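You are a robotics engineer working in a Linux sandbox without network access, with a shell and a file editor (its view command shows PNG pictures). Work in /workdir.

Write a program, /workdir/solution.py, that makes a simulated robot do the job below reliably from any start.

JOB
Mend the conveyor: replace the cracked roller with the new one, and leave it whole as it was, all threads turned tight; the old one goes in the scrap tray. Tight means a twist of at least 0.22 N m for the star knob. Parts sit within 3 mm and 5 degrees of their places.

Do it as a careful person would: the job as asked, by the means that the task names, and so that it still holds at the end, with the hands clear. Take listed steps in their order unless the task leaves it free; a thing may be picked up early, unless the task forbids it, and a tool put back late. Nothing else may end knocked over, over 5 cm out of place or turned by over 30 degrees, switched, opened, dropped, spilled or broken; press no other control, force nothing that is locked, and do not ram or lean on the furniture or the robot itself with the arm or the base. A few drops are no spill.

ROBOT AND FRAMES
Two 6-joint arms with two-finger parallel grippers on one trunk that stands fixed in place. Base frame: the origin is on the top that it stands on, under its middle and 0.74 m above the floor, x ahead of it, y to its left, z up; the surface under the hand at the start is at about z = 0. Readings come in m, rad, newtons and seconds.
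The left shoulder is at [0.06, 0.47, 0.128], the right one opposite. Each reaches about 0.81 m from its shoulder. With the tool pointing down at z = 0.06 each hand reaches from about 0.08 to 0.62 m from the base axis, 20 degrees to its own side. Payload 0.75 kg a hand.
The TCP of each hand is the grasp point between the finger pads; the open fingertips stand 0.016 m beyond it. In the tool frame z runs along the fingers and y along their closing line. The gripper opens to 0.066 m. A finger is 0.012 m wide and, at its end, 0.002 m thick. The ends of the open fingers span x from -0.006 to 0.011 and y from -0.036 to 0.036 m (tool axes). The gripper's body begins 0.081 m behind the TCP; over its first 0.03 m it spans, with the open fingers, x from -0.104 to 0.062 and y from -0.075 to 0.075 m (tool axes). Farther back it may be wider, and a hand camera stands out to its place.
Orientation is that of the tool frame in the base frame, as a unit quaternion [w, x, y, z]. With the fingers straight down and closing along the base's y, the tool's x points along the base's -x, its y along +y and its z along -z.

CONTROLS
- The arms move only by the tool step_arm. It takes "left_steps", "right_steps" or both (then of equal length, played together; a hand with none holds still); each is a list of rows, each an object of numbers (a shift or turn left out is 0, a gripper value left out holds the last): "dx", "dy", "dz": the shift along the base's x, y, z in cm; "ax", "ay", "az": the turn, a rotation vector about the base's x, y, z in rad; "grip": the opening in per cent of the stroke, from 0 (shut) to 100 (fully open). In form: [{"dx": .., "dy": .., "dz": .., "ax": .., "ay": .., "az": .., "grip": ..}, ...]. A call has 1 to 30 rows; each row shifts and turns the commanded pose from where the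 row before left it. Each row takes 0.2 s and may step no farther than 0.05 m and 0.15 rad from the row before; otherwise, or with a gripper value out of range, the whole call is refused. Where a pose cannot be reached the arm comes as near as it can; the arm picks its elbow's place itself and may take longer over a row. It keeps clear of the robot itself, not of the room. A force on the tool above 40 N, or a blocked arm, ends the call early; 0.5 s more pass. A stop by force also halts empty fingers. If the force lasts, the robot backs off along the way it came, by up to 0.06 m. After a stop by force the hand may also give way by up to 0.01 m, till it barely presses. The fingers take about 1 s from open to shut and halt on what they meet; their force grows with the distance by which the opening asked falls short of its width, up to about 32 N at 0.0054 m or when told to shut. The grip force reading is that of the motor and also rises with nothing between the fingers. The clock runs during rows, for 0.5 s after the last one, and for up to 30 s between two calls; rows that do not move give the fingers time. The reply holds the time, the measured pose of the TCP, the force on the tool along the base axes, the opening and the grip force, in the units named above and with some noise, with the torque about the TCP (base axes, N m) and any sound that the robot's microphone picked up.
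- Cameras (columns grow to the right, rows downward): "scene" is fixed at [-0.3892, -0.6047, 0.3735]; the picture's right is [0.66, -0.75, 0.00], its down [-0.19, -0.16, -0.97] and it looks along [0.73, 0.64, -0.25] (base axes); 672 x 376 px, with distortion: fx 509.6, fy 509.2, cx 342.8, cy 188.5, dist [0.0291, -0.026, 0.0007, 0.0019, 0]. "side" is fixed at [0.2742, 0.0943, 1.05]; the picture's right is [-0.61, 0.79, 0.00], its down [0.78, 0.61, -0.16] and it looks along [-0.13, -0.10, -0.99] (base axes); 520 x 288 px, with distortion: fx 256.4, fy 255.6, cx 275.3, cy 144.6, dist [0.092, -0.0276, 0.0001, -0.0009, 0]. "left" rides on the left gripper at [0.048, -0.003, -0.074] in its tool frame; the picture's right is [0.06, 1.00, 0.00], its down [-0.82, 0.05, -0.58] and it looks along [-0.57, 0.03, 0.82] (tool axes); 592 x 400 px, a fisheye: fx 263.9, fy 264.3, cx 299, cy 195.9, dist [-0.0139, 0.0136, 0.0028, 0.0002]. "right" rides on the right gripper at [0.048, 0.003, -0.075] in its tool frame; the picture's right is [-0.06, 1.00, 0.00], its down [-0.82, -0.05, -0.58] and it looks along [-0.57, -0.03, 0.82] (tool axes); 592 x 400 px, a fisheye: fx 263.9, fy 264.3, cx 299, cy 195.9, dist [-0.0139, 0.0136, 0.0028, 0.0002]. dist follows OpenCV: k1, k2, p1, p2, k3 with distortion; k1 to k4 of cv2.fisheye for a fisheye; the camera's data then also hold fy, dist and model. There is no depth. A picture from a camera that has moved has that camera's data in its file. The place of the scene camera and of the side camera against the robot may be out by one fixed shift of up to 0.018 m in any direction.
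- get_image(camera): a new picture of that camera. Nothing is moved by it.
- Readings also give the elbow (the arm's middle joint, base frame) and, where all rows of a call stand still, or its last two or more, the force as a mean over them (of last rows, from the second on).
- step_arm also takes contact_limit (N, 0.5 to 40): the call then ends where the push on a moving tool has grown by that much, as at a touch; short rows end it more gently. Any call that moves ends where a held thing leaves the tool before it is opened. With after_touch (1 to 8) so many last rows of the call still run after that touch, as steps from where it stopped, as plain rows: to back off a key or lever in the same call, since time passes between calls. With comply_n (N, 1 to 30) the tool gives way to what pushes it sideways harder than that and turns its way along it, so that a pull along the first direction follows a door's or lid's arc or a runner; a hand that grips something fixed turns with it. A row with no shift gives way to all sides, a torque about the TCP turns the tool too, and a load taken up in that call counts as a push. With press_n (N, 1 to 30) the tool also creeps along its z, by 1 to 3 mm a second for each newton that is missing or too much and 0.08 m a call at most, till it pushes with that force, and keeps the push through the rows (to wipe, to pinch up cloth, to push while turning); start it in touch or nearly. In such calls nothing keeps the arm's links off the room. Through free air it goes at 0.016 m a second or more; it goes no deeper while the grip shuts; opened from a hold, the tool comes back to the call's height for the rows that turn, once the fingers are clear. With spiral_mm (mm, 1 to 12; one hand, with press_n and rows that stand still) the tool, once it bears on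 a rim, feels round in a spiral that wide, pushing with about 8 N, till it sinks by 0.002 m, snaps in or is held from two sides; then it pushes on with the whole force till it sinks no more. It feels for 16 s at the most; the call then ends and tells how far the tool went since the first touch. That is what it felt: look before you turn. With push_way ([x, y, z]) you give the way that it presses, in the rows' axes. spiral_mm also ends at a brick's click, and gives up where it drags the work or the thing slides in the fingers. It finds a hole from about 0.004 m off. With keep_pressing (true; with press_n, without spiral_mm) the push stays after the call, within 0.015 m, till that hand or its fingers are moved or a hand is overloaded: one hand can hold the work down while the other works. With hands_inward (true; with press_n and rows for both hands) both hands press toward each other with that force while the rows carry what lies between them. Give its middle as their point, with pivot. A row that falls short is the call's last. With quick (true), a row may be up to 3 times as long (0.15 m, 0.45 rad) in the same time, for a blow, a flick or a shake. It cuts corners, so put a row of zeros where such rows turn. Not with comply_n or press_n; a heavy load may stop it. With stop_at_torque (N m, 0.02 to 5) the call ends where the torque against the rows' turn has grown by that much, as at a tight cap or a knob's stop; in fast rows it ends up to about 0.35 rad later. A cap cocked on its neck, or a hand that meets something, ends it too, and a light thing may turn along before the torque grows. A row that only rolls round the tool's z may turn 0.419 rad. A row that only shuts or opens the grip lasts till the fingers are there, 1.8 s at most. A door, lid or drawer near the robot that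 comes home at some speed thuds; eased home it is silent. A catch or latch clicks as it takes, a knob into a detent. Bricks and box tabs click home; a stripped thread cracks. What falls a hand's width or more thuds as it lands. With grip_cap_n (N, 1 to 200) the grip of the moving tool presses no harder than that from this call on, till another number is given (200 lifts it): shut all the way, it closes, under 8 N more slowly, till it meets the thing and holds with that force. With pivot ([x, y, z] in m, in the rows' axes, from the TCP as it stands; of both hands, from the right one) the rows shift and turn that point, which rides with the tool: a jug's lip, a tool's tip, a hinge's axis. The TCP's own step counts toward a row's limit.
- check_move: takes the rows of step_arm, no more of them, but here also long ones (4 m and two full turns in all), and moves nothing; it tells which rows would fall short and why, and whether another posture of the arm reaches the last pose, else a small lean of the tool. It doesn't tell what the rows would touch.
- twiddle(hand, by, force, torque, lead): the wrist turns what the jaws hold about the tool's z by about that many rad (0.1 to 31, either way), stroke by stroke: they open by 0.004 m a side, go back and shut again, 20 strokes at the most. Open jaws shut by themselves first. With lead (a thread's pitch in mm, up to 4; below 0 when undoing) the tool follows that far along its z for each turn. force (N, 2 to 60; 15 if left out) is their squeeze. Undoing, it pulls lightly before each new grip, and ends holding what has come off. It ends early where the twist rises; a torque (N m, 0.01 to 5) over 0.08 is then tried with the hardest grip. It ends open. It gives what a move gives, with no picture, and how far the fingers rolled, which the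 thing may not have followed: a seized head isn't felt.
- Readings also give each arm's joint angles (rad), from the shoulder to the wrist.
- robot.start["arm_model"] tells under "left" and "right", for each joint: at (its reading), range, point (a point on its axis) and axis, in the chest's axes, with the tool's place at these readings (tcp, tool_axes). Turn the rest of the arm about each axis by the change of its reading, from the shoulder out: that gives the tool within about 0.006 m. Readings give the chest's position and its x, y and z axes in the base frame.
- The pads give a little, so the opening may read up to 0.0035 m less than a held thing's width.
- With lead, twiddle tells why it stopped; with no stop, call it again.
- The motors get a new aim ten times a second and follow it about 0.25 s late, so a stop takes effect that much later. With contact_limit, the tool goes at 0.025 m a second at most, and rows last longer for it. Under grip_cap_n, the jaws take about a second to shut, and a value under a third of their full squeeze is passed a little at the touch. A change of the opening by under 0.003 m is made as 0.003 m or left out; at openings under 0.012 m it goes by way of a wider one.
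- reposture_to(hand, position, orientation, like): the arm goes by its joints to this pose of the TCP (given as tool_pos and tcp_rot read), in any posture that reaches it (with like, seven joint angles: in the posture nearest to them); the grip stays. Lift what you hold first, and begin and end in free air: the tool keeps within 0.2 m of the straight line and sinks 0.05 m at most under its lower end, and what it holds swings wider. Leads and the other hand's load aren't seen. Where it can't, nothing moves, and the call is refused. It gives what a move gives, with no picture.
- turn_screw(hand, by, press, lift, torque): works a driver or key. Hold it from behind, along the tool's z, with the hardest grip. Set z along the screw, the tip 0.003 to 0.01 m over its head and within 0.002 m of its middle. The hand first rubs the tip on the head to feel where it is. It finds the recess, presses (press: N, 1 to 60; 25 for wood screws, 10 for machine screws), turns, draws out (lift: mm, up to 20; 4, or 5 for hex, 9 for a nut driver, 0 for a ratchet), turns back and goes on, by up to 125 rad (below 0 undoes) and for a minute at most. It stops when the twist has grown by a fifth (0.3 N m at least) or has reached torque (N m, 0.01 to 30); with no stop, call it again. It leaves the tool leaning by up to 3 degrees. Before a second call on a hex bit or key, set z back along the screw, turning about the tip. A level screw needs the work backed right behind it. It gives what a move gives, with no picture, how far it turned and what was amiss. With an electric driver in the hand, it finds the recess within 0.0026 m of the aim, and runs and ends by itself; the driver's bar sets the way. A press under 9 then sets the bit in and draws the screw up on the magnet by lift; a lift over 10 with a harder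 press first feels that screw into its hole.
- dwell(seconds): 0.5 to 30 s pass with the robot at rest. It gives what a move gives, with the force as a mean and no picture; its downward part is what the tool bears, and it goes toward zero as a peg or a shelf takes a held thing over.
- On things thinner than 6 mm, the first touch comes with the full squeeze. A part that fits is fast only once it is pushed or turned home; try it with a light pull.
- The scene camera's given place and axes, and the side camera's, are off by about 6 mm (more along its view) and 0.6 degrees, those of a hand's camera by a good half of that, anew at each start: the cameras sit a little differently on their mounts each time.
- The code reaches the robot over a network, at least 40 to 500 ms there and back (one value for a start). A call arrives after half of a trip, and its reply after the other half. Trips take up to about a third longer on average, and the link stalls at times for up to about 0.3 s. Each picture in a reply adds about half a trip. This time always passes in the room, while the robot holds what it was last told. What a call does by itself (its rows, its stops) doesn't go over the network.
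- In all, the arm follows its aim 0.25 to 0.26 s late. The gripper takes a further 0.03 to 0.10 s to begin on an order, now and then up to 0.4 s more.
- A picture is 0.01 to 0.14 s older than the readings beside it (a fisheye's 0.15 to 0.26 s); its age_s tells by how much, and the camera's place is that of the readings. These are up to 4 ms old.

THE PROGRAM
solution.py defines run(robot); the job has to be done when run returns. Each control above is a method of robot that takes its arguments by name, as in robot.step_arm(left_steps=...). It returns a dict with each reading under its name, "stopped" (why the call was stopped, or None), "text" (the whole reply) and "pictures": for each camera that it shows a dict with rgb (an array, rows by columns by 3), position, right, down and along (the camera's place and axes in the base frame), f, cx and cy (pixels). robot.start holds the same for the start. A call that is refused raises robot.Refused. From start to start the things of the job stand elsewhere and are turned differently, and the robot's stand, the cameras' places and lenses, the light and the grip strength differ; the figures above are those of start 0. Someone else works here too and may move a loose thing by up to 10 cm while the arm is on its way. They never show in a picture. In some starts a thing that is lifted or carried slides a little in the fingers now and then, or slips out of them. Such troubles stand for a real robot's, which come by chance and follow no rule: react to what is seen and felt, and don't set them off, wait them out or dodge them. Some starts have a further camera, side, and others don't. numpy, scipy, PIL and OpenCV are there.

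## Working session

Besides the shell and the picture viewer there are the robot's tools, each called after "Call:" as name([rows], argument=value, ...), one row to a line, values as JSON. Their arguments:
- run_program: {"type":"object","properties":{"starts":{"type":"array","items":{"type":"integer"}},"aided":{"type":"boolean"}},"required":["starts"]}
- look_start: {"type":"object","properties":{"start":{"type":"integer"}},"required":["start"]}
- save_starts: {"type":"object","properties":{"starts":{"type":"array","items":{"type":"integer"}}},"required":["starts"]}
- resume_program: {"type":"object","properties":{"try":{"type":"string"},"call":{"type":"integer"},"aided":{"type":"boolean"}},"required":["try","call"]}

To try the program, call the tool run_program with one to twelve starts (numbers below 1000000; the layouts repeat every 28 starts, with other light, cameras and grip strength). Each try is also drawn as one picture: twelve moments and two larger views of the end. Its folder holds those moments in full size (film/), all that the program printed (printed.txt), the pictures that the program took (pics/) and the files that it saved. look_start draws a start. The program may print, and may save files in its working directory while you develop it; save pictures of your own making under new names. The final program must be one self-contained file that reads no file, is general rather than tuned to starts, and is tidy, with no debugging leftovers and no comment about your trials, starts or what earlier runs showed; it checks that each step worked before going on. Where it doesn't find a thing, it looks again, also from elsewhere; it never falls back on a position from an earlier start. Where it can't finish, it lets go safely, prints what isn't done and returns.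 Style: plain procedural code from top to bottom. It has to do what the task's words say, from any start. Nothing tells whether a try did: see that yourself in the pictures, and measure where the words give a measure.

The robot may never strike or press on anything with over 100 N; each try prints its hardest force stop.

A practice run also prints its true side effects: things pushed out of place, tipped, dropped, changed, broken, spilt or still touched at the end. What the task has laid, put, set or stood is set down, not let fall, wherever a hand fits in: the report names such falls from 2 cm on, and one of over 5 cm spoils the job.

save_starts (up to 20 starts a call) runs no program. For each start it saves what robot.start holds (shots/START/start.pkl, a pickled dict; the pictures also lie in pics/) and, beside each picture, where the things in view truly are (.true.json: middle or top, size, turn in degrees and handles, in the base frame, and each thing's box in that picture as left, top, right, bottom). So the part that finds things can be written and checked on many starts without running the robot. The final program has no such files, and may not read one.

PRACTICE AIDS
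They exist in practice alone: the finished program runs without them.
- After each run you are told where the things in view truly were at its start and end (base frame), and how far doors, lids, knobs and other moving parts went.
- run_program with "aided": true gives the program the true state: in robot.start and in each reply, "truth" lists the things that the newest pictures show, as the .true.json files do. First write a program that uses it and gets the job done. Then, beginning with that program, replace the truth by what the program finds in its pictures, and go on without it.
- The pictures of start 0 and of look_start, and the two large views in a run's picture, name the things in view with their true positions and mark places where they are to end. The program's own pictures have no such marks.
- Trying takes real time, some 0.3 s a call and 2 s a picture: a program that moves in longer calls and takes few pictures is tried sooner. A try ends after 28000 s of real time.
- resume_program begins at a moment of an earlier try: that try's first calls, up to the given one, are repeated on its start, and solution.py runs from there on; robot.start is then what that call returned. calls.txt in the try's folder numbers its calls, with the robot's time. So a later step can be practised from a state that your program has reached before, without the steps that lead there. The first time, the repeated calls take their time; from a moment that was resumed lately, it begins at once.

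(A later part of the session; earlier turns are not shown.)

Call:
run_program(starts=[0,1,2,4,5,6,9,12], aided=true)

```text
start 0: the program crashed; ended at 1213 s after 545 calls; force stops 0; side effects: none; picture: runs/037_start0/film.png
truly, at the start (base frame, m): yellow roller middle [0.23, 0.07, 0.046], turned -90.0 degrees; yellow roller middle [0.23, 0.01, 0.046], turned -90.0 degrees; new roller middle [0.205, -0.339, 0.016], turned -60.0 degrees; yellow roller middle [0.23, -0.11, 0.046], turned -90.0 degrees; side guide middle [0.3, -0.02, 0.063], turned -90.0 degrees; side guide middle [0.16, -0.02, 0.063], turned 90.0 degrees; star knob middle [0.302, -0.021, 0.075], turned -90.0 degrees; star knob middle [0.158, -0.021, 0.075], turned -90.0 degrees; cracked roller middle [0.23, -0.05, 0.046], turned -90.0 degrees; scrap top [0.36, 0.293, 0.004], turned -60.0 degrees; scrap tray middle [0.36, 0.293, 0.018], turned -60.0 degrees; leaflet middle [0.523, -0.06, 0.133], turned -90.0 degrees
truly, at the end (base frame, m): yellow roller middle [0.23, 0.07, 0.046], turned -90.0 degrees; yellow roller middle [0.23, 0.01, 0.046], turned -90.0 degrees; new roller middle [0.205, -0.339, 0.016], turned -60.0 degrees; yellow roller middle [0.23, -0.11, 0.046], turned -90.0 degrees; side guide middle [0.3, -0.02, 0.063], turned -90.0 degrees; side guide middle [0.16, -0.02, 0.063], turned 90.0 degrees; star knob middle [0.312, -0.09, 0.075], turned -9.0 degrees; star knob middle [-0.052, -0.198, 0.021], turned -71.0 degrees; cracked roller middle [0.23, -0.05, 0.046], turned -90.0 degrees; scrap top [0.36, 0.293, 0.004], turned -60.0 degrees; scrap tray middle [0.36, 0.293, 0.018], turned -60.0 degrees; leaflet middle [0.523, -0.06, 0.133],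 turned -90.0 degrees
real 1955 cpu 405 pics 111
Traceback (most recent call last):
  File "solution.py", line 1736, in run
    try: _run(r)
         ~~~~^^^
  File "solution.py", line 1689, in run
    try: persist(cycle(k),t)
         ~~~~~~~^^^^^^^^^^^^
  File "solution.py", line 1677, in persist
    return step(thing)
  File "solution.py", line 1671, in step
    grasp(arm,t);lay_aside(arm,t);note('RECOVERED',t.name)
    ~~~~~^^^^^^^
  File "solution.py", line 1267, in grasp
    reach_over(arm, thing)
    ~~~~~~~~~~^^^^^^^^^^^^
  File "solution.py", line 1230, in reach_over
    if not look_at(arm, thing):
           ~~~~~~~^^^^^^^^^^^^
  File "solution.py", line 1057, in look_at
    search(arm, thing)
    ~~~~~~^^^^^^^^^^^^
  File "solution.py", line 1044, in search
    if spot(look_round(each, x, y), thing):
            ~~~~~~~~~~^^^^^^^^^^^^
  File "solution.py", line 1027, in look_round
    pics.append(picture(arm) if job.conveyor is None else aligned(arm, picture(arm)))
                                                                       ~~~~~~~^^^^^
  File "solution.py", line 628, in picture
    keep(arm, pic)  # DEV
    ~~~~^^^^^^^^^^
  File "solution.py", line 1706, in keep
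    assert len(_kept)<110,'too many pictures'
           ^^^^^^^^^^^^^^
AssertionError: too many pictures

start 1: the program ran to its end; ended at 785 s after 492 calls; force stops 0; side effects: none; picture: runs/037_start1/film.png
truly, at the start (base frame, m): yellow roller middle [0.28, -0.03, 0.046], turned -90.0 degrees; yellow roller middle [0.28, -0.09, 0.046], turned -90.0 degrees; new roller middle [0.416, -0.327, 0.016], turned -156.0 degrees; yellow roller middle [0.28, -0.21, 0.046], turned -90.0 degrees; side guide middle [0.35, -0.12, 0.063], turned -90.0 degrees; side guide middle [0.21, -0.12, 0.063], turned 90.0 degrees; star knob middle [0.352, -0.121, 0.075], turned -90.0 degrees; star knob middle [0.208, -0.121, 0.075], turned -90.0 degrees; cracked roller middle [0.28, -0.15, 0.046], turned -90.0 degrees; scrap top [0.237, 0.168, 0.004], turned -59.0 degrees; scrap tray middle [0.237, 0.168, 0.018], turned -59.0 degrees; leaflet middle [0.601, -0.091, 0.133], turned -90.0 degrees
truly, at the end (base frame, m): yellow roller middle [0.28, -0.03, 0.046], turned -90.0 degrees; yellow roller middle [0.28, -0.09, 0.046], turned -90.0 degrees; new roller middle [0.428, -0.322, 0.016], turned -156.0 degrees; yellow roller middle [0.28, -0.21, 0.046], turned -90.0 degrees; side guide middle [0.35, -0.12, 0.063], turned -90.0 degrees; side guide middle [0.211, -0.12, 0.063], turned 90.0 degrees; star knob middle [0.355, -0.408, 0.021], turned -72.0 degrees; star knob middle [-0.001, -0.197, 0.021], turned -72.0 degrees; cracked roller middle [0.28, -0.15, 0.046], turned -90.0 degrees; scrap top [0.237, 0.168, 0.004], turned -59.0 degrees; scrap tray middle [0.237, 0.168, 0.018], turned -59.0 degrees; leaflet middle [0.601, -0.091, 0.133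], turned -90.0 degrees
real 1233 cpu 102 pics 50

start 2: the program crashed; ended at 1129 s after 518 calls; force stops 0; side effects: none; picture: runs/037_start2/film.png
truly, at the start (base frame, m): yellow roller middle [0.23, -0.03, 0.046], turned -90.0 degrees; yellow roller middle [0.23, -0.09, 0.046], turned -90.0 degrees; new roller middle [0.373, -0.086, 0.016], turned -171.0 degrees; yellow roller middle [0.23, -0.21, 0.046], turned -90.0 degrees; side guide middle [0.3, -0.12, 0.063], turned -90.0 degrees; side guide middle [0.16, -0.12, 0.063], turned 90.0 degrees; star knob middle [0.302, -0.121, 0.075], turned -90.0 degrees; star knob middle [0.158, -0.121, 0.075], turned -90.0 degrees; cracked roller middle [0.23, -0.15, 0.046], turned -90.0 degrees; scrap top [0.228, 0.159, 0.004], turned -67.0 degrees; leaflet middle [0.535, -0.214, 0.133], turned -96.0 degrees; scrap tray middle [0.228, 0.159, 0.018], turned -67.0 degrees
truly, at the end (base frame, m): yellow roller middle [0.23, -0.03, 0.046], turned -90.0 degrees; yellow roller middle [0.23, -0.09, 0.046], turned -90.0 degrees; new roller middle [0.373, -0.086, 0.016], turned -171.0 degrees; yellow roller middle [0.23, -0.21, 0.046], turned -90.0 degrees; side guide middle [0.3, -0.12, 0.063], turned -90.0 degrees; side guide middle [0.16, -0.12, 0.063], turned 90.0 degrees; star knob middle [0.304, -0.15, 0.069], turned -102.0 degrees; star knob middle [0.047, -0.127, 0.014], turned -25.0 degrees; cracked roller middle [0.23, -0.15, 0.046], turned -90.0 degrees; scrap top [0.228, 0.159, 0.004], turned -67.0 degrees; leaflet middle [0.535, -0.214, 0.133], turned -96.0 degrees; scrap tray middle [0.228, 0.159, 0.018], turned -67.0 degrees
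real 1881 cpu 393 pics 111
Traceback (most recent call last):
  File "solution.py", line 1736, in run
    try: _run(r)
         ~~~~^^^
  File "solution.py", line 1689, in run
    try: persist(cycle(k),t)
         ~~~~~~~^^^^^^^^^^^^
  File "solution.py", line 1677, in persist
    return step(thing)
  File "solution.py", line 1671, in step
    grasp(arm,t);lay_aside(arm,t);note('RECOVERED',t.name)
    ~~~~~^^^^^^^
  File "solution.py", line 1267, in grasp
    reach_over(arm, thing)
    ~~~~~~~~~~^^^^^^^^^^^^
  File "solution.py", line 1230, in reach_over
    if not look_at(arm, thing):
           ~~~~~~~^^^^^^^^^^^^
  File "solution.py", line 1057, in look_at
    search(arm, thing)
    ~~~~~~^^^^^^^^^^^^
  File "solution.py", line 1039, in search
    pic = picture(arm)
  File "solution.py", line 628, in picture
    keep(arm, pic)  # DEV
    ~~~~^^^^^^^^^^
  File "solution.py", line 1706, in keep
    assert len(_kept)<110,'too many pictures'
           ^^^^^^^^^^^^^^
AssertionError: too many pictures

start 4: the program ran to its end; ended at 813 s after 437 calls; force stops 2, the hardest at 48 N; side effects: none; picture: runs/037_start4/film.png
truly, at the start (base frame, m): yellow roller middle [0.18, 0.07, 0.046], turned -90.0 degrees; yellow roller middle [0.18, 0.01, 0.046], turned -90.0 degrees; new roller middle [0.055, -0.194, 0.016], turned 137.0 degrees; yellow roller middle [0.18, -0.11, 0.046], turned -90.0 degrees; side guide middle [0.25, -0.02, 0.063], turned -90.0 degrees; side guide middle [0.11, -0.02, 0.063], turned 90.0 degrees; star knob middle [0.252, -0.021, 0.075], turned -90.0 degrees; star knob middle [0.108, -0.021, 0.075], turned -90.0 degrees; cracked roller middle [0.18, -0.05, 0.046], turned -90.0 degrees; scrap top [0.246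, 0.254, 0.004], turned -97.0 degrees; leaflet middle [0.467, -0.084, 0.133], turned -93.0 degrees; scrap tray middle [0.246, 0.254, 0.018], turned -97.0 degrees
truly, at the end (base frame, m): yellow roller middle [0.18, 0.07, 0.046], turned -90.0 degrees; yellow roller middle [0.18, 0.01, 0.046], turned -90.0 degrees; new roller middle [0.055, -0.194, 0.016], turned 137.0 degrees; yellow roller middle [0.18, -0.11, 0.046], turned -90.0 degrees; side guide middle [0.25, -0.02, 0.063], turned -90.0 degrees; side guide middle [0.11, -0.02, 0.063], turned 90.0 degrees; star knob middle [0.324, -0.507, 0.021], turned 74.0 degrees; star knob middle [0.071, -0.043, 0.014], turned -80.0 degrees; cracked roller middle [0.18, -0.05, 0.046], turned -90.0 degrees; scrap top [0.246, 0.254, 0.004], turned -97.0 degrees; scrap tray middle [0.246, 0.254, 0.018], turned -97.0 degrees; leaflet middle [0.474, -0.083, 0.133], turned -94.0 degrees
real 1240 cpu 122 pics 43

start 5: the program ran to its end; ended at 568 s after 347 calls; force stops 8, the hardest at 56 N; side effects: none; picture: runs/037_start5/film.png
truly, at the start (base frame, m): yellow roller middle [0.18, -0.03, 0.046], turned -90.0 degrees; yellow roller middle [0.18, -0.09, 0.046], turned -90.0 degrees; new roller middle [0.201, -0.29, 0.016], turned -90.0 degrees; yellow roller middle [0.18, -0.21, 0.046], turned -90.0 degrees; side guide middle [0.25, -0.12, 0.063], turned -90.0 degrees; side guide middle [0.11, -0.12, 0.063], turned 90.0 degrees; star knob middle [0.252, -0.121, 0.075], turned -90.0 degrees; star knob middle [0.108, -0.121, 0.075], turned -90.0 degrees; cracked roller middle [0.18, -0.15, 0.046], turned -90.0 degrees; scrap top [0.242, 0.165, 0.004], turned -100.0 degrees; leaflet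 middle [0.43, -0.23, 0.133], turned -91.0 degrees; scrap tray middle [0.242, 0.165, 0.018], turned -100.0 degrees
truly, at the end (base frame, m): yellow roller middle [0.18, -0.03, 0.046], turned -90.0 degrees; yellow roller middle [0.18, -0.09, 0.046], turned -90.0 degrees; new roller middle [0.201, -0.29, 0.016], turned -90.0 degrees; yellow roller middle [0.18, -0.21, 0.045], turned -90.0 degrees; side guide middle [0.25, -0.12, 0.063], turned -90.0 degrees; side guide middle [0.111, -0.12, 0.063], turned 90.0 degrees; star knob middle [0.442, -0.618, 0.012], turned 80.0 degrees; star knob middle [-0.111, -0.189, 0.021], turned -143.0 degrees; cracked roller middle [0.18, -0.15, 0.046], turned -90.0 degrees; scrap top [0.242, 0.165, 0.004], turned -100.0 degrees; leaflet middle [0.43, -0.23, 0.133], turned -91.0 degrees; scrap tray middle [0.242, 0.165, 0.018], turned -100.0 degrees
real 1025 cpu 84 pics 32

start 6: the program ran to its end; ended at 1149 s after 502 calls; force stops 0; side effects: none; picture: runs/037_start6/film.png
truly, at the start (base frame, m): yellow roller middle [0.18, 0.12, 0.046], turned -90.0 degrees; yellow roller middle [0.18, 0.06, 0.046], turned -90.0 degrees; new roller middle [0.242, -0.268, 0.016], turned 58.0 degrees; yellow roller middle [0.18, -0.06, 0.046], turned -90.0 degrees; side guide middle [0.25, 0.03, 0.063], turned -90.0 degrees; side guide middle [0.11, 0.03, 0.063], turned 90.0 degrees; star knob middle [0.252, 0.029, 0.075], turned -90.0 degrees; star knob middle [0.108, 0.029, 0.075], turned -90.0 degrees; cracked roller middle [0.18, 0.0, 0.046], turned -90.0 degrees; scrap top [0.235, 0.351, 0.004], turned -121.0 degrees; leaflet middle [0.43, -0.06, 0.133], turned -93.0 degrees; scrap tray middle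 [0.235, 0.351, 0.018], turned -121.0 degrees
truly, at the end (base frame, m): yellow roller middle [0.18, 0.12, 0.045], turned -90.0 degrees; yellow roller middle [0.18, 0.06, 0.046], turned -90.0 degrees; new roller middle [0.242, -0.268, 0.016], turned 58.0 degrees; yellow roller middle [0.18, -0.06, 0.046], turned -90.0 degrees; side guide middle [0.25, 0.03, 0.063], turned -90.0 degrees; side guide middle [0.11, 0.03, 0.063], turned 90.0 degrees; star knob middle [-0.086, 0.206, 0.021], turned -144.0 degrees; star knob middle [0.322, 0.25, 0.021], turned -19.0 degrees; cracked roller middle [0.18, 0.0, 0.046], turned -90.0 degrees; scrap top [0.235, 0.351, 0.004], turned -121.0 degrees; scrap tray middle [0.235, 0.351, 0.018], turned -121.0 degrees; leaflet middle [0.431, -0.061, 0.133], turned -94.0 degrees
real 1831 cpu 315 pics 86

start 9: the program ran to its end; ended at 616 s after 367 calls; force stops 0; side effects: none; picture: runs/037_start9/film.png
truly, at the start (base frame, m): yellow roller middle [0.33, 0.02, 0.046], turned -90.0 degrees; yellow roller middle [0.33, -0.04, 0.046], turned -90.0 degrees; new roller middle [0.351, -0.376, 0.016], turned -135.0 degrees; yellow roller middle [0.33, -0.16, 0.046], turned -90.0 degrees; side guide middle [0.4, -0.07, 0.063], turned -90.0 degrees; side guide middle [0.26, -0.07, 0.063], turned 90.0 degrees; star knob middle [0.402, -0.071, 0.075], turned -90.0 degrees; star knob middle [0.258, -0.071, 0.075], turned -90.0 degrees; cracked roller middle [0.33, -0.1, 0.046], turned -90.0 degrees; scrap top [0.28, 0.232, 0.004], turned -86.0 degrees; scrap tray middle [0.28, 0.232, 0.018], turned -86.0 degrees; leaflet middle [0.607, -0.16, 0.133], turned -84.0 degrees
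truly, at the end (base frame, m): yellow roller middle [0.33, 0.02, 0.046], turned -90.0 degrees; yellow roller middle [0.33, -0.04, 0.046], turned -90.0 degrees; new roller middle [0.351, -0.376, 0.016], turned -135.0 degrees; yellow roller middle [0.33, -0.16, 0.046], turned -90.0 degrees; side guide middle [0.4, -0.07, 0.063], turned -90.0 degrees; side guide middle [0.26, -0.07, 0.063], turned 90.0 degrees; star knob middle [0.25, -0.26, 0.021], turned -72.0 degrees; star knob middle [0.253, -0.018, 0.068], turned -178.0 degrees; cracked roller middle [0.33, -0.1, 0.046], turned -90.0 degrees; scrap top [0.28, 0.232, 0.004], turned -86.0 degrees; scrap tray middle [0.28, 0.232, 0.018], turned -86.0 degrees; leaflet middle [0.607, -0.16, 0.133], turned -84.0 degrees
real 1033 cpu 98 pics 44

start 12: the program ran to its end; ended at 700 s after 373 calls; force stops 4, the hardest at 45 N; side effects: none; picture: runs/037_start12/film.png
truly, at the start (base frame, m): yellow roller middle [0.33, -0.03, 0.046], turned -90.0 degrees; yellow roller middle [0.33, -0.09, 0.046], turned -90.0 degrees; new roller middle [0.483, -0.194, 0.016], turned -3.0 degrees; yellow roller middle [0.33, -0.21, 0.046], turned -90.0 degrees; side guide middle [0.4, -0.12, 0.063], turned -90.0 degrees; side guide middle [0.26, -0.12, 0.063], turned 90.0 degrees; star knob middle [0.402, -0.121, 0.075], turned -90.0 degrees; star knob middle [0.258, -0.121, 0.075], turned -90.0 degrees; cracked roller middle [0.33, -0.15, 0.046], turned -90.0 degrees; scrap top [0.303, 0.165, 0.004], turned -80.0 degrees; scrap tray middle [0.303, 0.165, 0.018], turned -80.0 degrees; leaflet middle [0.632, -0.198, 0.133], turned -91.0 degrees
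truly, at the end (base frame, m): yellow roller middle [0.33, -0.03, 0.046], turned -90.0 degrees; yellow roller middle [0.33, -0.09, 0.046], turned -90.0 degrees; new roller middle [0.483, -0.194, 0.016], turned -3.0 degrees; yellow roller middle [0.33, -0.21, 0.046], turned -90.0 degrees; side guide middle [0.4, -0.12, 0.063], turned -90.0 degrees; side guide middle [0.26, -0.119, 0.063], turned 90.0 degrees; star knob middle [0.343, -0.44, 0.015], turned 16.0 degrees; star knob middle [0.258, -0.084, 0.068], turned 9.0 degrees; cracked roller middle [0.33, -0.15, 0.046], turned -90.0 degrees; scrap top [0.303, 0.165, 0.004], turned -80.0 degrees; scrap tray middle [0.303, 0.165, 0.018], turned -80.0 degrees; leaflet middle [0.632, -0.198, 0.133], turned -91.0 degrees
real 1128 cpu 207 pics 53
```

```bash
cd /workdir; for r in runs/037_*; do echo == $r; grep -E "INJECT|FOUND|RECOVERED|TROUBLE" $r/o.txt | grep -v "injected\|righted" | cut -c1-150 | head -16; done
```

```text
== runs/037_start0
66 135.4 INJECT drop near knob leg 1 of 3 [-209.9, -115.2, 108.8]
73 147.8 FOUND near knob knob loose [-174.8, -78.5, 0.0] [([0.302, -0.021, 0.075], 0), ([0.057, -0.098, 0.021], 0)]
96 175.9 RECOVERED near knob
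142 267.4 INJECT drop far knob leg 2 of 3 [75.8, -331.9, 76.2]
162 316.1 FOUND far knob fallen knob loose [166.5, -149.0, 0.0] [([0.397, -0.167, 0.015], 82), ([-0.05, -0.197, 0.021], 0)]
190 362.7 FOUND far knob knob loose [75.2, -331.7, 0.0] [([0.306, -0.361, 0.021], 0), ([-0.05, -0.197, 0.021], 0)]
217 392.3 RECOVERED far knob
234 419.8 INJECT drop near knob leg 1 of 3 [-70.5, -0.3, 100.2]
246 448.7 FOUND near knob knob loose [-148.1, -8.6, 0.0] [([0.31, -0.355, 0.021], 0), ([0.08, -0.03, 0.021], 0)]
270 487.2 RECOVERED near knob
286 508.7 INJECT drop far knob leg 1 of 3 [77.0, -25.2, 95.2]
293 518.3 FOUND far knob fallen knob loose [11.8, -276.7, 0.0] [([0.312, -0.09, 0.075], 0), ([-0.052, -0.198, 0.021], 0)]
390 795.1 TROUBLE the far knob is not seen clearly
392 803.2 FOUND far knob knob loose [-58.3, 56.4, 0.0] [([0.312, -0.09, 0.075], 0), ([-0.052, -0.198, 0.021], 0)]
525 1158.4 TROUBLE the far knob is not seen clearly
527 1165.6 FOUND far knob knob loose [108.8, -52.4, 0.0] [([0.312, -0.09, 0.075], 0), ([-0.052, -0.198, 0.021], 0)]
== runs/037_start1
64 133.3 INJECT drop near knob leg 1 of 3 [-256.8, -63.8, 104.2]
74 152.6 FOUND near knob fallen knob loose [-120.4, 34.0, 0.0] [([0.352, -0.121, 0.075], 0), ([0.162, -0.081, 0.014], 82)]
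93 187.7 TROUBLE the fingers do not get round the near knob
95 190.6 FOUND near knob fallen knob loose [-120.2, 34.4, 0.7] [([0.352, -0.121, 0.075], 0), ([0.152, -0.067, 0.014], 82)]
117 226.7 TROUBLE the fingers do not get round the near knob
119 230.0 FOUND near knob fallen knob loose [-128.3, 46.6, 0.0] [([0.352, -0.121, 0.075], 0), ([0.151, -0.067, 0.014], 82)]
152 270.7 FOUND near knob knob loose [-280.3, -74.5, 0.0] [([0.352, -0.121, 0.075], 0), ([0.001, -0.191, 0.021], 0)]
177 299.8 RECOVERED near knob
222 389.8 INJECT drop far knob leg 1 of 3 [75.3, -162.4, 110.2]
228 395.9 FOUND far knob fallen knob loose [66.2, -187.9, 0.0] [([0.35, -0.307, 0.014], 82), ([0.001, -0.192, 0.021], 0)]
256 440.6 FOUND far knob knob loose [78.1, -288.1, 0.0] [([0.357, -0.404, 0.021], 0), ([0.001, -0.192, 0.021], 0)]
281 469.3 RECOVERED far knob
298 494.6 INJECT drop near knob leg 1 of 3 [-138.9, -25.1, 83.0]
304 503.6 FOUND near knob fallen knob loose [-185.6, 11.3, 0.0] [([0.355, -0.413, 0.021], 0), ([0.099, -0.111, 0.014], 82)]
323 537.5 TROUBLE the fingers do not get round the near knob
325 539.4 FOUND near knob fallen knob loose [-186.2, 12.0, 0.3] [([0.355, -0.413, 0.021], 0), ([0.099, -0.111, 0.014], 82)]
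== runs/037_start12
57 128.6 INJECT drop near knob leg 0 of 3 [-71.7, 1.2, 97.3]
70 163.7 FOUND near knob fallen knob loose [-402.2, 250.7, 0.0] [([0.402, -0.121, 0.075], 0), ([0.258, -0.085, 0.068], 82)]
177 394.8 TROUBLE the near knob is not found
177 394.8 NOT RECOVERED near knob the near knob is not found [([75.9, 7.0, 75.0], 0), ([-68.2, 42.3, 68.0], 82)]
193 423.3 TROUBLE the conveyor is not seen where it should be
244 526.0 INJECT drop far knob leg 2 of 3 [77.2, -286.8, 60.8]
250 535.2 FOUND far knob fallen knob loose [15.1, -278.8, 0.0] [([0.349, -0.397, 0.012], 82), ([0.258, -0.085, 0.068], 82)]
265 553.2 TROUBLE the right hand has met something
267 556.2 FOUND far knob fallen knob loose [12.9, -290.3, 0.0] [([0.349, -0.397, 0.012], 82), ([0.258, -0.085, 0.068], 82)]
286 581.0 TROUBLE the right hand has met something
288 586.3 FOUND far knob fallen knob loose [14.3, -294.5, 0.0] [([0.35, -0.396, 0.012], 82), ([0.258, -0.085, 0.068], 82)]
329 634.4 FOUND far knob knob loose [77.3, -286.8, 0.0] [([0.349, -0.398, 0.012], 82), ([0.258, -0.085, 0.068], 82)]
== runs/037_start2
58 128.5 INJECT drop near knob leg 1 of 3 [-215.8, -54.6, 108.1]
65 140.9 FOUND near knob fallen knob loose [-182.1, -1.8, 0.0] [([0.302, -0.121, 0.075], 0), ([0.047, -0.127, 0.014], 82)]
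84 166.9 TROUBLE the fingers do not get round the near knob
86 170.7 FOUND near knob fallen knob loose [-182.5, -3.2, 0.0] [([0.302, -0.121, 0.075], 0), ([0.047, -0.127, 0.014], 82)]
106 192.0 TROUBLE the fingers do not get round the near knob
108 195.9 FOUND near knob fallen knob loose [-183.1, -3.5, 0.0] [([0.302, -0.121, 0.075], 0), ([0.047, -0.127, 0.014], 82)]
128 217.8 TROUBLE the fingers do not get round the near knob
130 221.6 FOUND near knob fallen knob loose [-183.0, -3.2, 0.0] [([0.302, -0.121, 0.075], 0), ([0.047, -0.127, 0.014], 82)]
150 248.0 TROUBLE the fingers do not get round the near knob
152 251.0 FOUND near knob fallen knob loose [-182.2, -0.6, 0.0] [([0.302, -0.121, 0.075], 0), ([0.047, -0.127, 0.014], 82)]
173 279.3 TROUBLE the fingers do not get round the near knob
173 279.3 NOT RECOVERED near knob the fingers do not get round the near knob [([70.5, -1.4, 75.0], 0), ([-184.5, -9.1, 14.0], 82)]
226 378.0 INJECT drop far knob leg 1 of 3 [71.1, -76.1, 110.8]
255 447.0 FOUND far knob knob loose [95.2, -56.3, 0.0] [([0.304, -0.15, 0.069], 82), ([0.047, -0.127, 0.014], 82)]
442 930.2 TROUBLE the far knob is not seen clearly
444 938.8 FOUND far knob knob loose [95.6, -56.1, 0.0] [([0.304, -0.15, 0.069], 82), ([0.047, -0.127, 0.014], 82)]
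== runs/037_start4
59 143.3 INJECT drop near knob leg 2 of 3 [-311.2, -160.0, 108.1]
66 156.8 FOUND near knob fallen knob loose [-296.2, -188.1, 0.0] [([0.252, -0.021, 0.075], 0), ([-0.12, -0.204, 0.012], 82)]
90 198.6 FOUND near knob knob loose [-310.6, -160.9, 0.0] [([0.252, -0.021, 0.075], 0), ([-0.131, -0.181, 0.021], 0)]
117 234.7 RECOVERED near knob
167 345.3 INJECT drop far knob leg 1 of 3 [136.2, -477.4, 109.4]
173 355.3 FOUND far knob fallen knob loose [77.6, -448.1, 0.0] [([0.266, -0.493, 0.015], 82), ([-0.133, -0.179, 0.021], 0)]
200 403.1 FOUND far knob knob loose [140.3, -480.1, 0.0] [([0.323, -0.516, 0.021], 0), ([-0.133, -0.179, 0.021], 0)]
225 436.9 RECOVERED far knob
244 468.6 INJECT drop near knob leg 2 of 3 [-71.2, 3.0, 140.6]
251 478.6 FOUND near knob fallen knob loose [-113.9, -21.8, 0.0] [([0.33, -0.513, 0.021], 0), ([0.071, -0.043, 0.014], 82)]
270 513.3 TROUBLE the fingers do not get round the near knob
272 517.3 FOUND near knob fallen knob loose [-114.7, -21.3, 0.3] [([0.33, -0.513, 0.021], 0), ([0.071, -0.043, 0.014], 82)]
283 541.1 TROUBLE the right hand was stopped on its way
285 543.6 FOUND near knob fallen knob loose [-115.8, -21.9, 1.7] [([0.33, -0.513, 0.021], 0), ([0.071, -0.043, 0.014], 82)]
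306 576.9 TROUBLE the fingers do not get round the near knob
308 580.2 FOUND near knob fallen knob loose [-115.7, -22.0, 3.2] [([0.33, -0.513, 0.021], 0), ([0.071, -0.043, 0.014], 82)]
== runs/037_start5
60 131.3 INJECT drop near knob leg 1 of 3 [-266.8, -62.9, 103.9]
67 143.6 FOUND near knob fallen knob loose [-116.7, -19.7, 0.0] [([0.252, -0.121, 0.075], 0), ([0.069, -0.142, 0.014], 82)]
101 210.0 FOUND near knob knob loose [-289.0, -68.8, 0.0] [([0.252, -0.121, 0.075], 0), ([-0.126, -0.191, 0.021], 0)]
129 241.2 RECOVERED near knob
178 340.4 INJECT drop far knob leg 2 of 3 [124.3, -466.6, 62.4]
184 349.5 FOUND far knob fallen knob loose [129.1, -437.1, 0.0] [([0.301, -0.582, 0.014], 82), ([-0.113, -0.194, 0.021], 0)]
222 408.2 TROUBLE the far knob has left the fingers
229 417.4 FOUND far knob fallen knob loose [274.1, -483.4, 0.0] [([0.442, -0.618, 0.012], 82), ([-0.113, -0.194, 0.021], 0)]
232 424.9 TROUBLE the right hand was stopped on its way
235 428.5 FOUND far knob fallen knob loose [274.1, -483.4, 0.0] [([0.442, -0.618, 0.012], 82), ([-0.113, -0.194, 0.021], 0)]
238 431.1 TROUBLE the right hand was stopped on its way
241 434.3 FOUND far knob fallen knob loose [274.1, -483.4, 0.0] [([0.442, -0.618, 0.012], 82), ([-0.113, -0.194, 0.021], 0)]
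244 436.9 TROUBLE the right hand was stopped on its way
247 440.6 FOUND far knob fallen knob loose [274.1, -483.4, 0.0] [([0.442, -0.618, 0.012], 82), ([-0.113, -0.194, 0.021], 0)]
250 443.3 TROUBLE the right hand was stopped on its way
250 443.3 NOT RECOVERED far knob the right hand was stopped on its way [([266.5, -502.6, 12.0], 82), ([-282.8, -71.2, 21.0], 0)]
== runs/037_start6
63 148.3 INJECT drop near knob leg 0 of 3 [-72.3, 0.4, 98.9]
69 157.3 FOUND near knob knob seated [-72.3, 0.1, 60.6] [([0.252, 0.029, 0.075], 0), ([0.109, 0.03, 0.081], 0)]
116 261.7 INJECT drop far knob leg 1 of 3 [-99.6, 87.1, 111.5]
122 269.9 FOUND far knob fallen knob loose [-83.0, 184.4, 0.0] [([0.101, 0.211, 0.012], 82), ([0.109, 0.03, 0.081], 0)]
148 313.2 FOUND far knob knob loose [-270.0, 179.3, 0.0] [([-0.097, 0.206, 0.021], 0), ([0.109, 0.03, 0.081], 0)]
173 348.2 RECOVERED far knob
200 395.2 INJECT drop near knob leg 1 of 3 [-43.2, 138.7, 108.5]
213 428.5 FOUND near knob fallen knob loose [-394.9, 310.1, 0.0] [([-0.089, 0.205, 0.021], 0), ([0.322, 0.25, 0.021], 180)]
261 575.7 TROUBLE the near knob is not seen clearly
263 584.6 FOUND near knob knob loose [143.9, 223.6, 0.0] [([-0.089, 0.205, 0.021], 0), ([0.322, 0.25, 0.021], 180)]
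280 635.0 TROUBLE the near knob is not seen clearly
282 644.1 FOUND near knob knob loose [143.5, 222.9, 0.0] [([-0.089, 0.205, 0.021], 0), ([0.322, 0.25, 0.021], 180)]
309 729.3 TROUBLE the near knob is not seen clearly
311 737.9 FOUND near knob knob loose [143.1, 222.8, 0.0] [([-0.089, 0.205, 0.021], 0), ([0.322, 0.25, 0.021], 180)]
333 809.6 TROUBLE the near knob is not seen clearly
335 816.2 FOUND near knob knob loose [139.3, 220.8, 0.0] [([-0.089, 0.205, 0.021], 0), ([0.322, 0.25, 0.021], 180)]
== runs/037_start9
63 130.9 INJECT drop near knob leg 0 of 3 [-72.2, -0.2, 98.9]
73 154.6 FOUND near knob fallen knob loose [-259.1, -89.5, 0.0] [([0.402, -0.071, 0.075], 0), ([0.072, -0.161, 0.014], 82)]
101 198.1 FOUND near knob knob loose [-140.7, 91.9, 0.0] [([0.402, -0.071, 0.075], 0), ([0.196, 0.024, 0.021], 0)]
128 234.8 RECOVERED near knob
178 329.1 INJECT drop far knob leg 2 of 3 [-78.6, -187.0, 80.2]
184 339.0 FOUND far knob fallen knob loose [-95.7, -200.2, 0.0] [([0.239, -0.27, 0.014], 82), ([0.191, 0.022, 0.021], 0)]
210 375.6 FOUND far knob knob loose [-80.8, -189.0, 0.0] [([0.25, -0.257, 0.021], 0), ([0.191, 0.022, 0.021], 0)]
234 404.2 RECOVERED far knob
255 429.3 INJECT drop near knob leg 2 of 3 [-72.0, 0.1, 102.5]
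286 496.7 TROUBLE the near knob is not found
286 496.7 NOT RECOVERED near knob the near knob is not found [([-76.3, -187.7, 21.0], 0), ([-69.2, 53.2, 68.0], 82)]
305 527.4 INJECT drop far knob leg 1 of 3 [15.4, -71.0, 96.1]
314 543.3 FOUND far knob fallen knob loose [-191.4, -221.8, 0.0] [([0.134, -0.294, 0.014], 82), ([0.253, -0.018, 0.068], 82)]
341 582.4 FOUND far knob knob loose [-80.9, -189.1, 0.0] [([0.257, -0.259, 0.021], 0), ([0.253, -0.018, 0.068], 82)]
365 610.0 RECOVERED far knob
```

```bash
cd /workdir && grep -H "held thing left" runs/*/calls.txt runs/*/o.txt 2>/dev/null | cut -c1-90 | awk -F: '{print $1}' | sort | uniq -c; grep -h "has left the fingers" runs/0[0-2]*/o.txt | cut -d' ' -f3- | sort | uniq -c; ls runs | cut -d_ -f1 | uniq -c | tr '\n' ' '; for r in runs/037_*; do grep -E "spot .*knob .* (0\.[5-9][0-9]*|1.0) \[" $r/o.txt | cut -d' ' -f1,6- | sed "s/^/${r:14} /" | head -9; done
```

```text
      1 runs/019_start41/o.txt
      2 runs/023_start66/o.txt
      1 runs/028_start113/o.txt
      1 runs/028_start121/o.txt
      1 runs/028_start122/o.txt
      1 runs/031_start5/o.txt
      1 runs/032_start144/o.txt
      1 runs/032_start146/o.txt
      1 runs/033_start146/o.txt
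      1 runs/033_start154/o.txt
      3 runs/033_start167/o.txt
      3 runs/034_start146/o.txt
      1 runs/034_start167/o.txt
      1 runs/035_start157/o.txt
      2 runs/036_start172/o.txt
      1 runs/036_start174/o.txt
      1 runs/036_start177/o.txt
      1 runs/037_start5/o.txt
      3 runs/037_start6/o.txt
      1 TROUBLE the far guide has left the fingers
      6 TROUBLE the far knob has left the fingers
     10 TROUBLE the near guide has left the fingers
      7 TROUBLE the near knob has left the fingers
      1 003       1 004       1 005       2 006       1 007       1 008       1 009       1 010       1 011       1 012       1 013       1 014       1 015      12 016       4 017       3 018       4 019       1 020       1 021       1 022      12 023       1 024      12 025       1 026       6 027      12 028       6 029       4 030       5 031      12 032       8 033       6 034       6 035      12 036       8 037 0 73 knob 0.73 1.0 [58.5, -102.0, 1.0] -14.2
0 162 fallen knob 0.48 0.97 [399.8, -172.9, -1.1] -125.5
0 246 knob 0.36 0.98 [85.4, -32.1, 3.1] 7.5
0 246 fallen knob 0.37 0.6 [-170.8, 175.4, 7.3] 0.1
0 293 fallen knob 0.31 0.55 [656.9, 62.9, 9.9] 13.6
0 293 fallen knob 0.26 0.63 [244.9, -300.4, 11.4] -6.7
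0 315 knob 0.51 0.85 [341.5, -77.3, 4.6] -6.1
0 315 knob 0.47 0.56 [342.1, -75.1, 4.4] 61.6
0 315 fallen knob 0.27 0.5 [198.1, 57.2, 2.8] -175.4
1 74 fallen knob 0.37 0.92 [155.6, -91.1, 0.8] -86.8
1 101 fallen knob 0.67 0.84 [145.6, -76.0, 1.1] -89.0
1 228 knob 0.69 0.54 [344.9, -302.7, 4.2] 46.4
1 228 fallen knob 0.68 0.75 [342.5, -312.8, -2.7] 168.1
1 304 fallen knob 0.6 0.88 [90.5, -113.9, 0.4] 140.2
1 430 fallen knob 0.51 0.65 [389.9, -394.6, -2.7] 41.3
12 70 fallen knob 0.21 0.56 [-75.0, 124.9, 9.4] 1.1
12 98 fallen knob 0.39 0.62 [-90.0, 151.2, 2.9] -177.2
12 107 fallen knob 0.48 0.51 [-92.0, 219.2, -0.6] -3.4
12 136 fallen knob 0.11 0.72 [54.7, 12.4, 5.4] 94.5
12 177 fallen knob 0.69 0.51 [-73.8, 7.2, -3.3] -163.5
12 177 fallen knob 0.57 0.52 [46.3, 43.6, -1.6] 113.8
12 177 fallen knob 0.3 0.5 [57.1, 5.5, 6.9] -88.4
12 250 fallen knob 0.65 0.89 [339.9, -406.5, -2.0] -172.6
12 334 fallen knob 0.69 0.92 [340.4, -406.0, 0.9] 179.8
2 65 fallen knob 0.7 0.93 [49.4, -119.7, -1.1] 67.6
2 239 fallen knob 0.2 0.54 [72.4, -125.4, 9.7] 74.6
2 255 knob 0.45 0.83 [326.3, -176.1, -1.3] 62.3
2 255 fallen knob 0.05 0.74 [175.8, -13.5, 0.8] 99.2
2 277 fallen knob 0.25 0.52 [640.9, -98.0, -6.1] 174.3
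2 286 knob 0.49 0.83 [326.6, -176.1, -1.3] 61.0
2 286 fallen knob 0.49 0.5 [339.4, -198.4, -9.3] -79.9
2 308 fallen knob 0.39 0.54 [337.5, -130.7, -6.5] 73.1
2 308 fallen knob 0.25 0.5 [640.8, -97.5, -6.2] 173.7
4 66 knob 0.3 0.56 [-227.6, 0.1, 1.4] 35.9
4 66 fallen knob 0.65 0.76 [-117.2, -211.0, -1.7] -45.1
4 173 knob 0.51 0.51 [262.4, -471.4, -0.9] 32.5
4 173 fallen knob 0.55 0.79 [257.6, -469.6, 1.9] 66.5
4 251 fallen knob 0.65 0.88 [64.4, -44.0, 4.0] -172.8
4 379 fallen knob 0.74 0.93 [307.3, -40.3, -2.6] -13.9
5 67 fallen knob 0.55 0.93 [52.3, -140.3, 2.6] 146.1
5 184 fallen knob 0.6 0.88 [303.7, -554.3, -3.9] 126.4
5 187 fallen knob 0.83 0.7 [283.6, -564.4, -6.7] 125.0
5 229 fallen knob 0.61 0.89 [449.4, -598.7, 2.4] 0.3
5 278 knob 0.69 0.51 [17.7, -172.0, 1.1] 2.1
5 278 fallen knob 0.65 0.84 [18.1, -178.8, -0.1] -17.6
5 318 knob 0.33 1.0 [-141.5, -181.0, 0.9] 3.7
6 122 fallen knob 0.54 0.9 [93.4, 205.4, -1.1] 163.0
6 206 fallen knob 0.61 0.52 [313.9, 245.1, 11.3] -154.1
6 210 fallen knob 0.56 0.53 [313.2, 244.6, 11.7] -144.2
6 213 fallen knob 0.25 0.77 [-221.8, 322.7, 9.1] 2.7
6 213 fallen knob 0.24 0.57 [143.0, 64.7, 0.2] -178.5
6 234 knob 0.53 0.51 [311.8, 246.9, 3.1] 34.1
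6 234 knob 0.49 0.53 [311.4, 246.7, 1.1] -1.0
6 234 knob 0.09 0.66 [126.3, 77.4, 1.1] 53.3
6 234 fallen knob 0.12 0.5 [45.8, -1.8, 1.3] 84.0
9 73 fallen knob 0.46 0.9 [66.8, -165.5, 3.5] -178.4
9 184 fallen knob 0.65 0.87 [232.9, -272.0, -2.7] -178.3
9 286 fallen knob 0.15 0.52 [-98.4, 329.6, 7.2] 10.6
9 314 fallen knob 0.54 0.92 [137.8, -296.0, 1.1] 51.2
```

```bash
cd /workdir && awk '$1>=65 && $1<=130' runs/037_start2/o.txt | cut -c1-170 | head -48; echo; awk '$1>=74 && $1<=95' runs/037_start1/o.txt | cut -c1-170 | tail -12;  awk '$1>=310 && $1<=325' runs/037_start1/o.txt | cut -c1-170 | tail -8; echo; awk '$1>=177 && $1<=196' runs/037_start12/o.txt | cut -c1-170 | tail -14;  awk '$1>=252 && $1<=266' runs/037_start12/o.txt | cut -c1-170 | tail -8; echo; awk '$1>=200 && $1<=233' runs/037_start5/o.txt | cut -c1-170
```

```text
65 140.9 locate right 442 0.89 [1.8, -3.6, -1.3] [-0.6, 1.1, -3.3] at [-214.3, -54.9, 165.1] roll 1.7
65 140.9 spot near knob knob 0.64 0.24 [44.5, -119.3, 0.1] -6.1
65 140.9 spot near knob knob 0.08 0 [32.0, -48.0, 0.0] 0.0
65 140.9 spot near knob knob 0.08 0 [64.0, -324.0, 0.0] 0.0
65 140.9 spot near knob fallen knob 0.7 0.93 [49.4, -119.7, -1.1] 67.6
65 140.9 FOUND near knob fallen knob loose [-182.1, -1.8, 0.0] [([0.302, -0.121, 0.075], 0), ([0.047, -0.127, 0.014], 82)]
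65 140.9 choose 1 of 4 cost 0.624 room -14.4 stretch 461.8 lean [-10.5, -25.4]
66 145.3 travel right cost 0.5 [[16.9, -173.3, 164.7], [70.3, -69.3, 135.0]]
69 149.6 locate right 224 0.97 [1.9, -2.4, 2.1] [-0.6, 0.8, -3.1] at [-162.6, 49.6, 100.9] roll 0.3
69 149.6 look near knob 0.85 [-1.1, -1.7, 0.2] [0.2, 0.0, -1.2] True
69 149.6 choose 1 of 4 cost 0.589 room -13.6 stretch 457.7 lean [-11.0, -25.2]
71 151.8 travel right cost 1.5 [[68.9, -69.0, 240.0], [62.5, -88.9, 240.0]]
75 157.4 look near knob 0.81 [0.7, 0.3, 0.7] [0.2, -0.1, -0.1] False
75 157.4 choose 1 of 4 cost 0.597 room -13.8 stretch 458.0 lean [-11.1, -25.1]
78 161.1   settle [-0.6, -1.4, -5.0] [0.2, -0.1, -0.1] 2
82 164.9   settle [-5.7, -12.8, -28.2] [0.2, -0.1, -0.1] 2
84 166.9   settle [-5.7, -12.6, -28.0] [0.3, -0.1, -0.1] 1
84 166.9 TROUBLE the fingers do not get round the near knob
86 170.7 FOUND near knob fallen knob loose [-182.5, -3.2, 0.0] [([0.302, -0.121, 0.075], 0), ([0.047, -0.127, 0.014], 82)]
87 171.7 choose 1 of 4 cost 0.697 room -13.8 stretch 458.0 lean [-11.1, -25.1]
88 172.5 travel right cost 0.4 [[82.3, -41.2, 155.0], [71.0, -71.1, 120.0]]
91 175.0 locate right 192 0.96 [1.7, -2.9, 1.9] [-0.6, 0.7, -3.0] at [-162.2, 46.6, 97.2] roll 0.3
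91 175.0 look near knob 0.84 [-0.6, -0.6, -0.3] [0.1, -0.0, -0.1] True
91 175.0 choose 1 of 4 cost 0.679 room -13.4 stretch 457.6 lean [-11.1, -25.1]
93 177.6 travel right cost 1.4 [[69.8, -72.0, 225.0], [62.8, -89.3, 225.0]]
97 182.8 look near knob 0.81 [-0.0, 0.3, 1.2] [-0.0, -0.1, 1.9] False
97 182.8 choose 1 of 4 cost 0.644 room -12.5 stretch 459.2 lean [-10.3, -25.5]
100 186.2   settle [-3.1, -3.3, -7.6] [-0.3, 0.1, 1.0] 2
104 190.0   settle [-8.0, -14.8, -30.7] [-0.2, 0.1, 1.0] 2
106 192.0   settle [-7.9, -14.5, -30.3] [-0.1, 0.1, 1.0] 1
106 192.0 TROUBLE the fingers do not get round the near knob
108 195.9 FOUND near knob fallen knob loose [-183.1, -3.5, 0.0] [([0.302, -0.121, 0.075], 0), ([0.047, -0.127, 0.014], 82)]
109 196.9 choose 1 of 4 cost 0.744 room -12.5 stretch 459.2 lean [-10.3, -25.5]
110 197.7 travel right cost 0.6 [[85.1, -31.6, 162.3], [68.9, -70.8, 150.0]]
113 200.5 locate right 176 0.96 [1.9, -2.7, 1.7] [-0.6, 0.6, -3.1] at [-164.6, 45.8, 91.7] roll 0.2
113 200.5 look near knob 0.85 [-0.0, 0.0, 0.1] [0.3, 0.0, -1.4] True
113 200.5 choose 1 of 4 cost 0.78 room -13.4 stretch 458.1 lean [-10.9, -25.2]
115 202.7 travel right cost 1.5 [[68.1, -72.6, 240.0], [62.4, -88.9, 240.0]]
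119 208.4 look near knob 0.8 [0.1, 0.3, -0.0] [-0.0, 0.0, 1.5] False
119 208.4 choose 1 of 4 cost 0.754 room -12.7 stretch 459.3 lean [-10.3, -25.5]
122 212.1   settle [-1.2, -3.1, -9.0] [0.5, -0.0, 0.3] 2
126 215.8   settle [-5.8, -14.7, -32.5] [0.5, -0.0, 0.3] 2
128 217.8   settle [-5.8, -14.8, -32.6] [0.5, -0.0, 0.3] 1
128 217.8 TROUBLE the fingers do not get round the near knob
130 221.6 FOUND near knob fallen knob loose [-183.0, -3.2, 0.0] [([0.302, -0.121, 0.075], 0), ([0.047, -0.127, 0.014], 82)]

77 159.7 look near knob 0.85 [0.3, 0.3, 1.2] [-0.4, -0.0, 0.4] True
77 159.7 choose 1 of 4 cost 0.505 room -9.7 stretch 301.4 lean [-1.7, 27.4]
79 162.2 travel right cost 0.0 [[158.4, -148.3, 93.8], [158.2, -126.2, 90.0]]
82 169.0 locate right 145 0.99 [-6.2, -2.7, 0.6] [-0.6, -1.1, 1.7] at [-117.7, -0.4, 63.2] roll 2.3
82 169.0 look near knob 0.76 [-0.1, 0.1, -0.5] [-0.0, 0.0, -0.5] True
82 169.0 choose 3 of 4 cost 0.5 room -11.1 stretch 299.9 lean [-1.5, 27.4]
86 180.3   settle [4.3, -2.4, -0.5] [-0.3, 0.1, -0.6] 2
87 181.8 STOP stopped in row 3 (right hand): the force on the tool changed by as much as was asked; the commanded pose now l [-0.1  3.  -1.8] 0.0
91 185.7   settle [12.0, -5.3, -10.1] [-1.4, -0.4, -1.4] 2
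93 187.7   settle [12.0, -5.5, -9.9] [-1.4, -0.5, -1.3] 1
93 187.7 TROUBLE the fingers do not get round the near knob
95 190.6 FOUND near knob fallen knob loose [-120.2, 34.4, 0.7] [([0.352, -0.121, 0.075], 0), ([0.152, -0.067, 0.014], 82)]
315 529.1 locate right 131 0.98 [-4.9, 0.4, 1.0] [0.2, -1.5, 1.6] at [-213.7, 35.7, 66.8] roll 2.5
315 529.1 look near knob 0.85 [-1.3, 1.1, 0.9] [0.3, 0.3, 0.0] True
315 529.1 choose 3 of 4 cost 0.535 room -12.3 stretch 435.8 lean [21.4, -17.2]
317 531.9   settle [1.3, -0.1, -0.5] [-0.1, -0.1, 0.4] 2
321 535.6   settle [10.1, -6.1, -22.0] [0.3, 0.0, 0.4] 2
323 537.5   settle [10.0, -5.7, -21.5] [0.4, 0.0, 0.4] 1
323 537.5 TROUBLE the fingers do not get round the near knob
325 539.4 FOUND near knob fallen knob loose [-186.2, 12.0, 0.3] [([0.355, -0.413, 0.021], 0), ([0.099, -0.111, 0.014], 82)]

177 394.8 spot near knob fallen knob 0.12 0 [64.0, -72.0, 0.0] -80.0
177 394.8 TROUBLE the near knob is not found
177 394.8 NOT RECOVERED near knob the near knob is not found [([75.9, 7.0, 75.0], 0), ([-68.2, 42.3, 68.0], 82)]
180 408.9 travel left cost 0.0 [[196.3, 207.0, 324.5], [340.0, 380.0, 270.0]]
182 412.0 travel right cost 28.4 [[-153.2, 62.1, 165.0], [270.0, -360.0, 165.0], [398.0, -128.0, 165.0]]
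186 418.9 SHORT [-519.7, 254.4, -14.9]
187 418.9 locate FAILED 0 0.0
187 418.9 locate FAILED 0 0.0
191 421.8 locate FAILED 0 0.0
191 421.8 locate FAILED 0 0.0
193 423.3 locate FAILED 0 0.0
193 423.3 locate FAILED 0 0.0
193 423.3 TROUBLE the conveyor is not seen where it should be
196 427.2 travel right cost 0.0 [[-113.5, 137.8, 137.6], [398.0, -128.0, 146.0]]
253 541.0 choose 3 of 4 cost 0.056 room 2.9 stretch 200.3 lean [27.3, 2.7]
255 543.1 travel right cost 0.0 [[285.8, -413.3, 105.8], [301.7, -416.9, 90.0]]
258 545.3 look far knob 0.93 [0.8, -4.6, 0.5] [-0.2, 0.9, -0.8] False
258 545.3 choose 3 of 4 cost 0.038 room 6.2 stretch 200.3 lean [27.4, 2.3]
259 546.7   settle [0.8, 0.2, 1.2] [-0.2, -0.4, 0.1] 1
260 548.7 STOP stopped in row 5 (right hand): the force on the tool changed by as much as was asked; the commanded pose now l [ 0.5 -1.4  2.4] 0.01
264 552.4 STOP stopped in row 2 (right hand): the force on the tool passed its limit at 42 N (the readings are from after the [-0.8 -0.7  5.1] 0.02
265 553.2 TROUBLE the right hand has met something

201 376.4   settle [-0.8, -0.1, 1.3] [0.1, -0.2, 0.3] 2
202 378.2   settle [-0.3, -0.4, 0.6] [0.2, 0.1, -0.2] 0
202 378.2   settle [-0.3, -0.4, 0.6] [0.2, 0.1, -0.2] 0
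203 379.2 grasped far knob 29.7 27.7
204 380.8 choose 4 of 5 cost 0.006 room 65.1 stretch 411.5 lean [-14.7, 43.4]
205 381.5 travel right cost 0.0 [[276.8, -558.8, 90.0], [298.3, -590.8, 95.9]]
208 386.1 held far knob 26 0.59 [-5.5, -0.4, -2.0] [-9.6, -0.2, 7.2]  is [-33.9, -0.4, 28.4]
210 389.6   lower 13.1 [0.1, -1.7, 16.9] [ 1.3 -3.1 14.2]
211 390.6   lower 9.1 [0.0, -1.6, 16.7] [-0.4 -3.6 22.3]
211 390.6 laid far knob 16.7
212 392.6 PLACE TAKEN
212 392.6 place far knob [360.0, -612.0] 0.8 room 28.0 merit 17.8
212 392.6 choose 4 of 5 cost 0.0 room 75.9 stretch 474.3 lean [-14.8, 43.5]
213 394.9 travel right cost 0.0 [[297.3, -587.9, 90.0], [361.2, -614.2, 99.1]]
215 396.3 held far knob 28 0.62 [-0.2, -0.1, 0.6] [-9.5, 0.4, 6.8]  is [-34.0, -0.5, 29.0]
217 400.0   lower 13.2 [0.2, -0.9, 16.9] [ 2.7 -3.7 19.1]
218 401.1   lower 9.2 [0.2, -0.8, 16.9] [ 1.8 -3.7 24.9]
218 401.1 laid far knob 16.9
219 403.0 PLACE TAKEN
219 403.0 place far knob [436.0, -616.0] 0.8 room 28.0 merit 17.2
219 403.0 choose 4 of 5 cost 0.0 room 81.6 stretch 536.8 lean [-14.9, 43.2]
220 405.2 travel right cost 0.0 [[364.1, -616.1, 90.0], [437.5, -618.2, 99.7]]
221 407.4 STOP stopped in row 5 (right hand): the held thing left the tool; the commanded pose is now the measured one [-1.7  1.7 -0.7] 0.03
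222 408.2 TROUBLE the far knob has left the fingers
225 412.3 choose 4 of 9 cost 0.006 room 247.2 stretch 491.4 lean [0.0, 0.0]
226 413.1 travel right cost 0.0 [[458.7, -658.7, 116.4], [438.1, -615.6, 170.0]]
229 417.4 spot far knob knob 0.6 0.43 [450.5, -599.5, -2.4] 10.4
229 417.4 spot far knob knob 0.12 0 [404.0, -356.0, 0.0] 0.0
229 417.4 spot far knob knob 0.09 0 [456.0, -720.0, 0.0] 0.0
229 417.4 spot far knob knob 0.09 0 [368.0, -408.0, 0.0] 0.0
229 417.4 spot far knob fallen knob 0.61 0.89 [449.4, -598.7, 2.4] 0.3
229 417.4 FOUND far knob fallen knob loose [274.1, -483.4, 0.0] [([0.442, -0.618, 0.012], 82), ([-0.113, -0.194, 0.021], 0)]
229 417.4 choose 1 of 4 cost 0.002 room 26.7 stretch 543.0 lean [-27.5, -0.1]
230 422.1 travel right cost 0.0 [[439.0, -617.2, 169.5], [503.9, -598.4, 98.1]]
231 424.2 STOP stopped in row 8 (right hand): the force on the tool passed its limit at 45 N (the readings are from after the [-1.8 -0.7  2.1] 0.13
232 424.9 TROUBLE the right hand was stopped on its way
```

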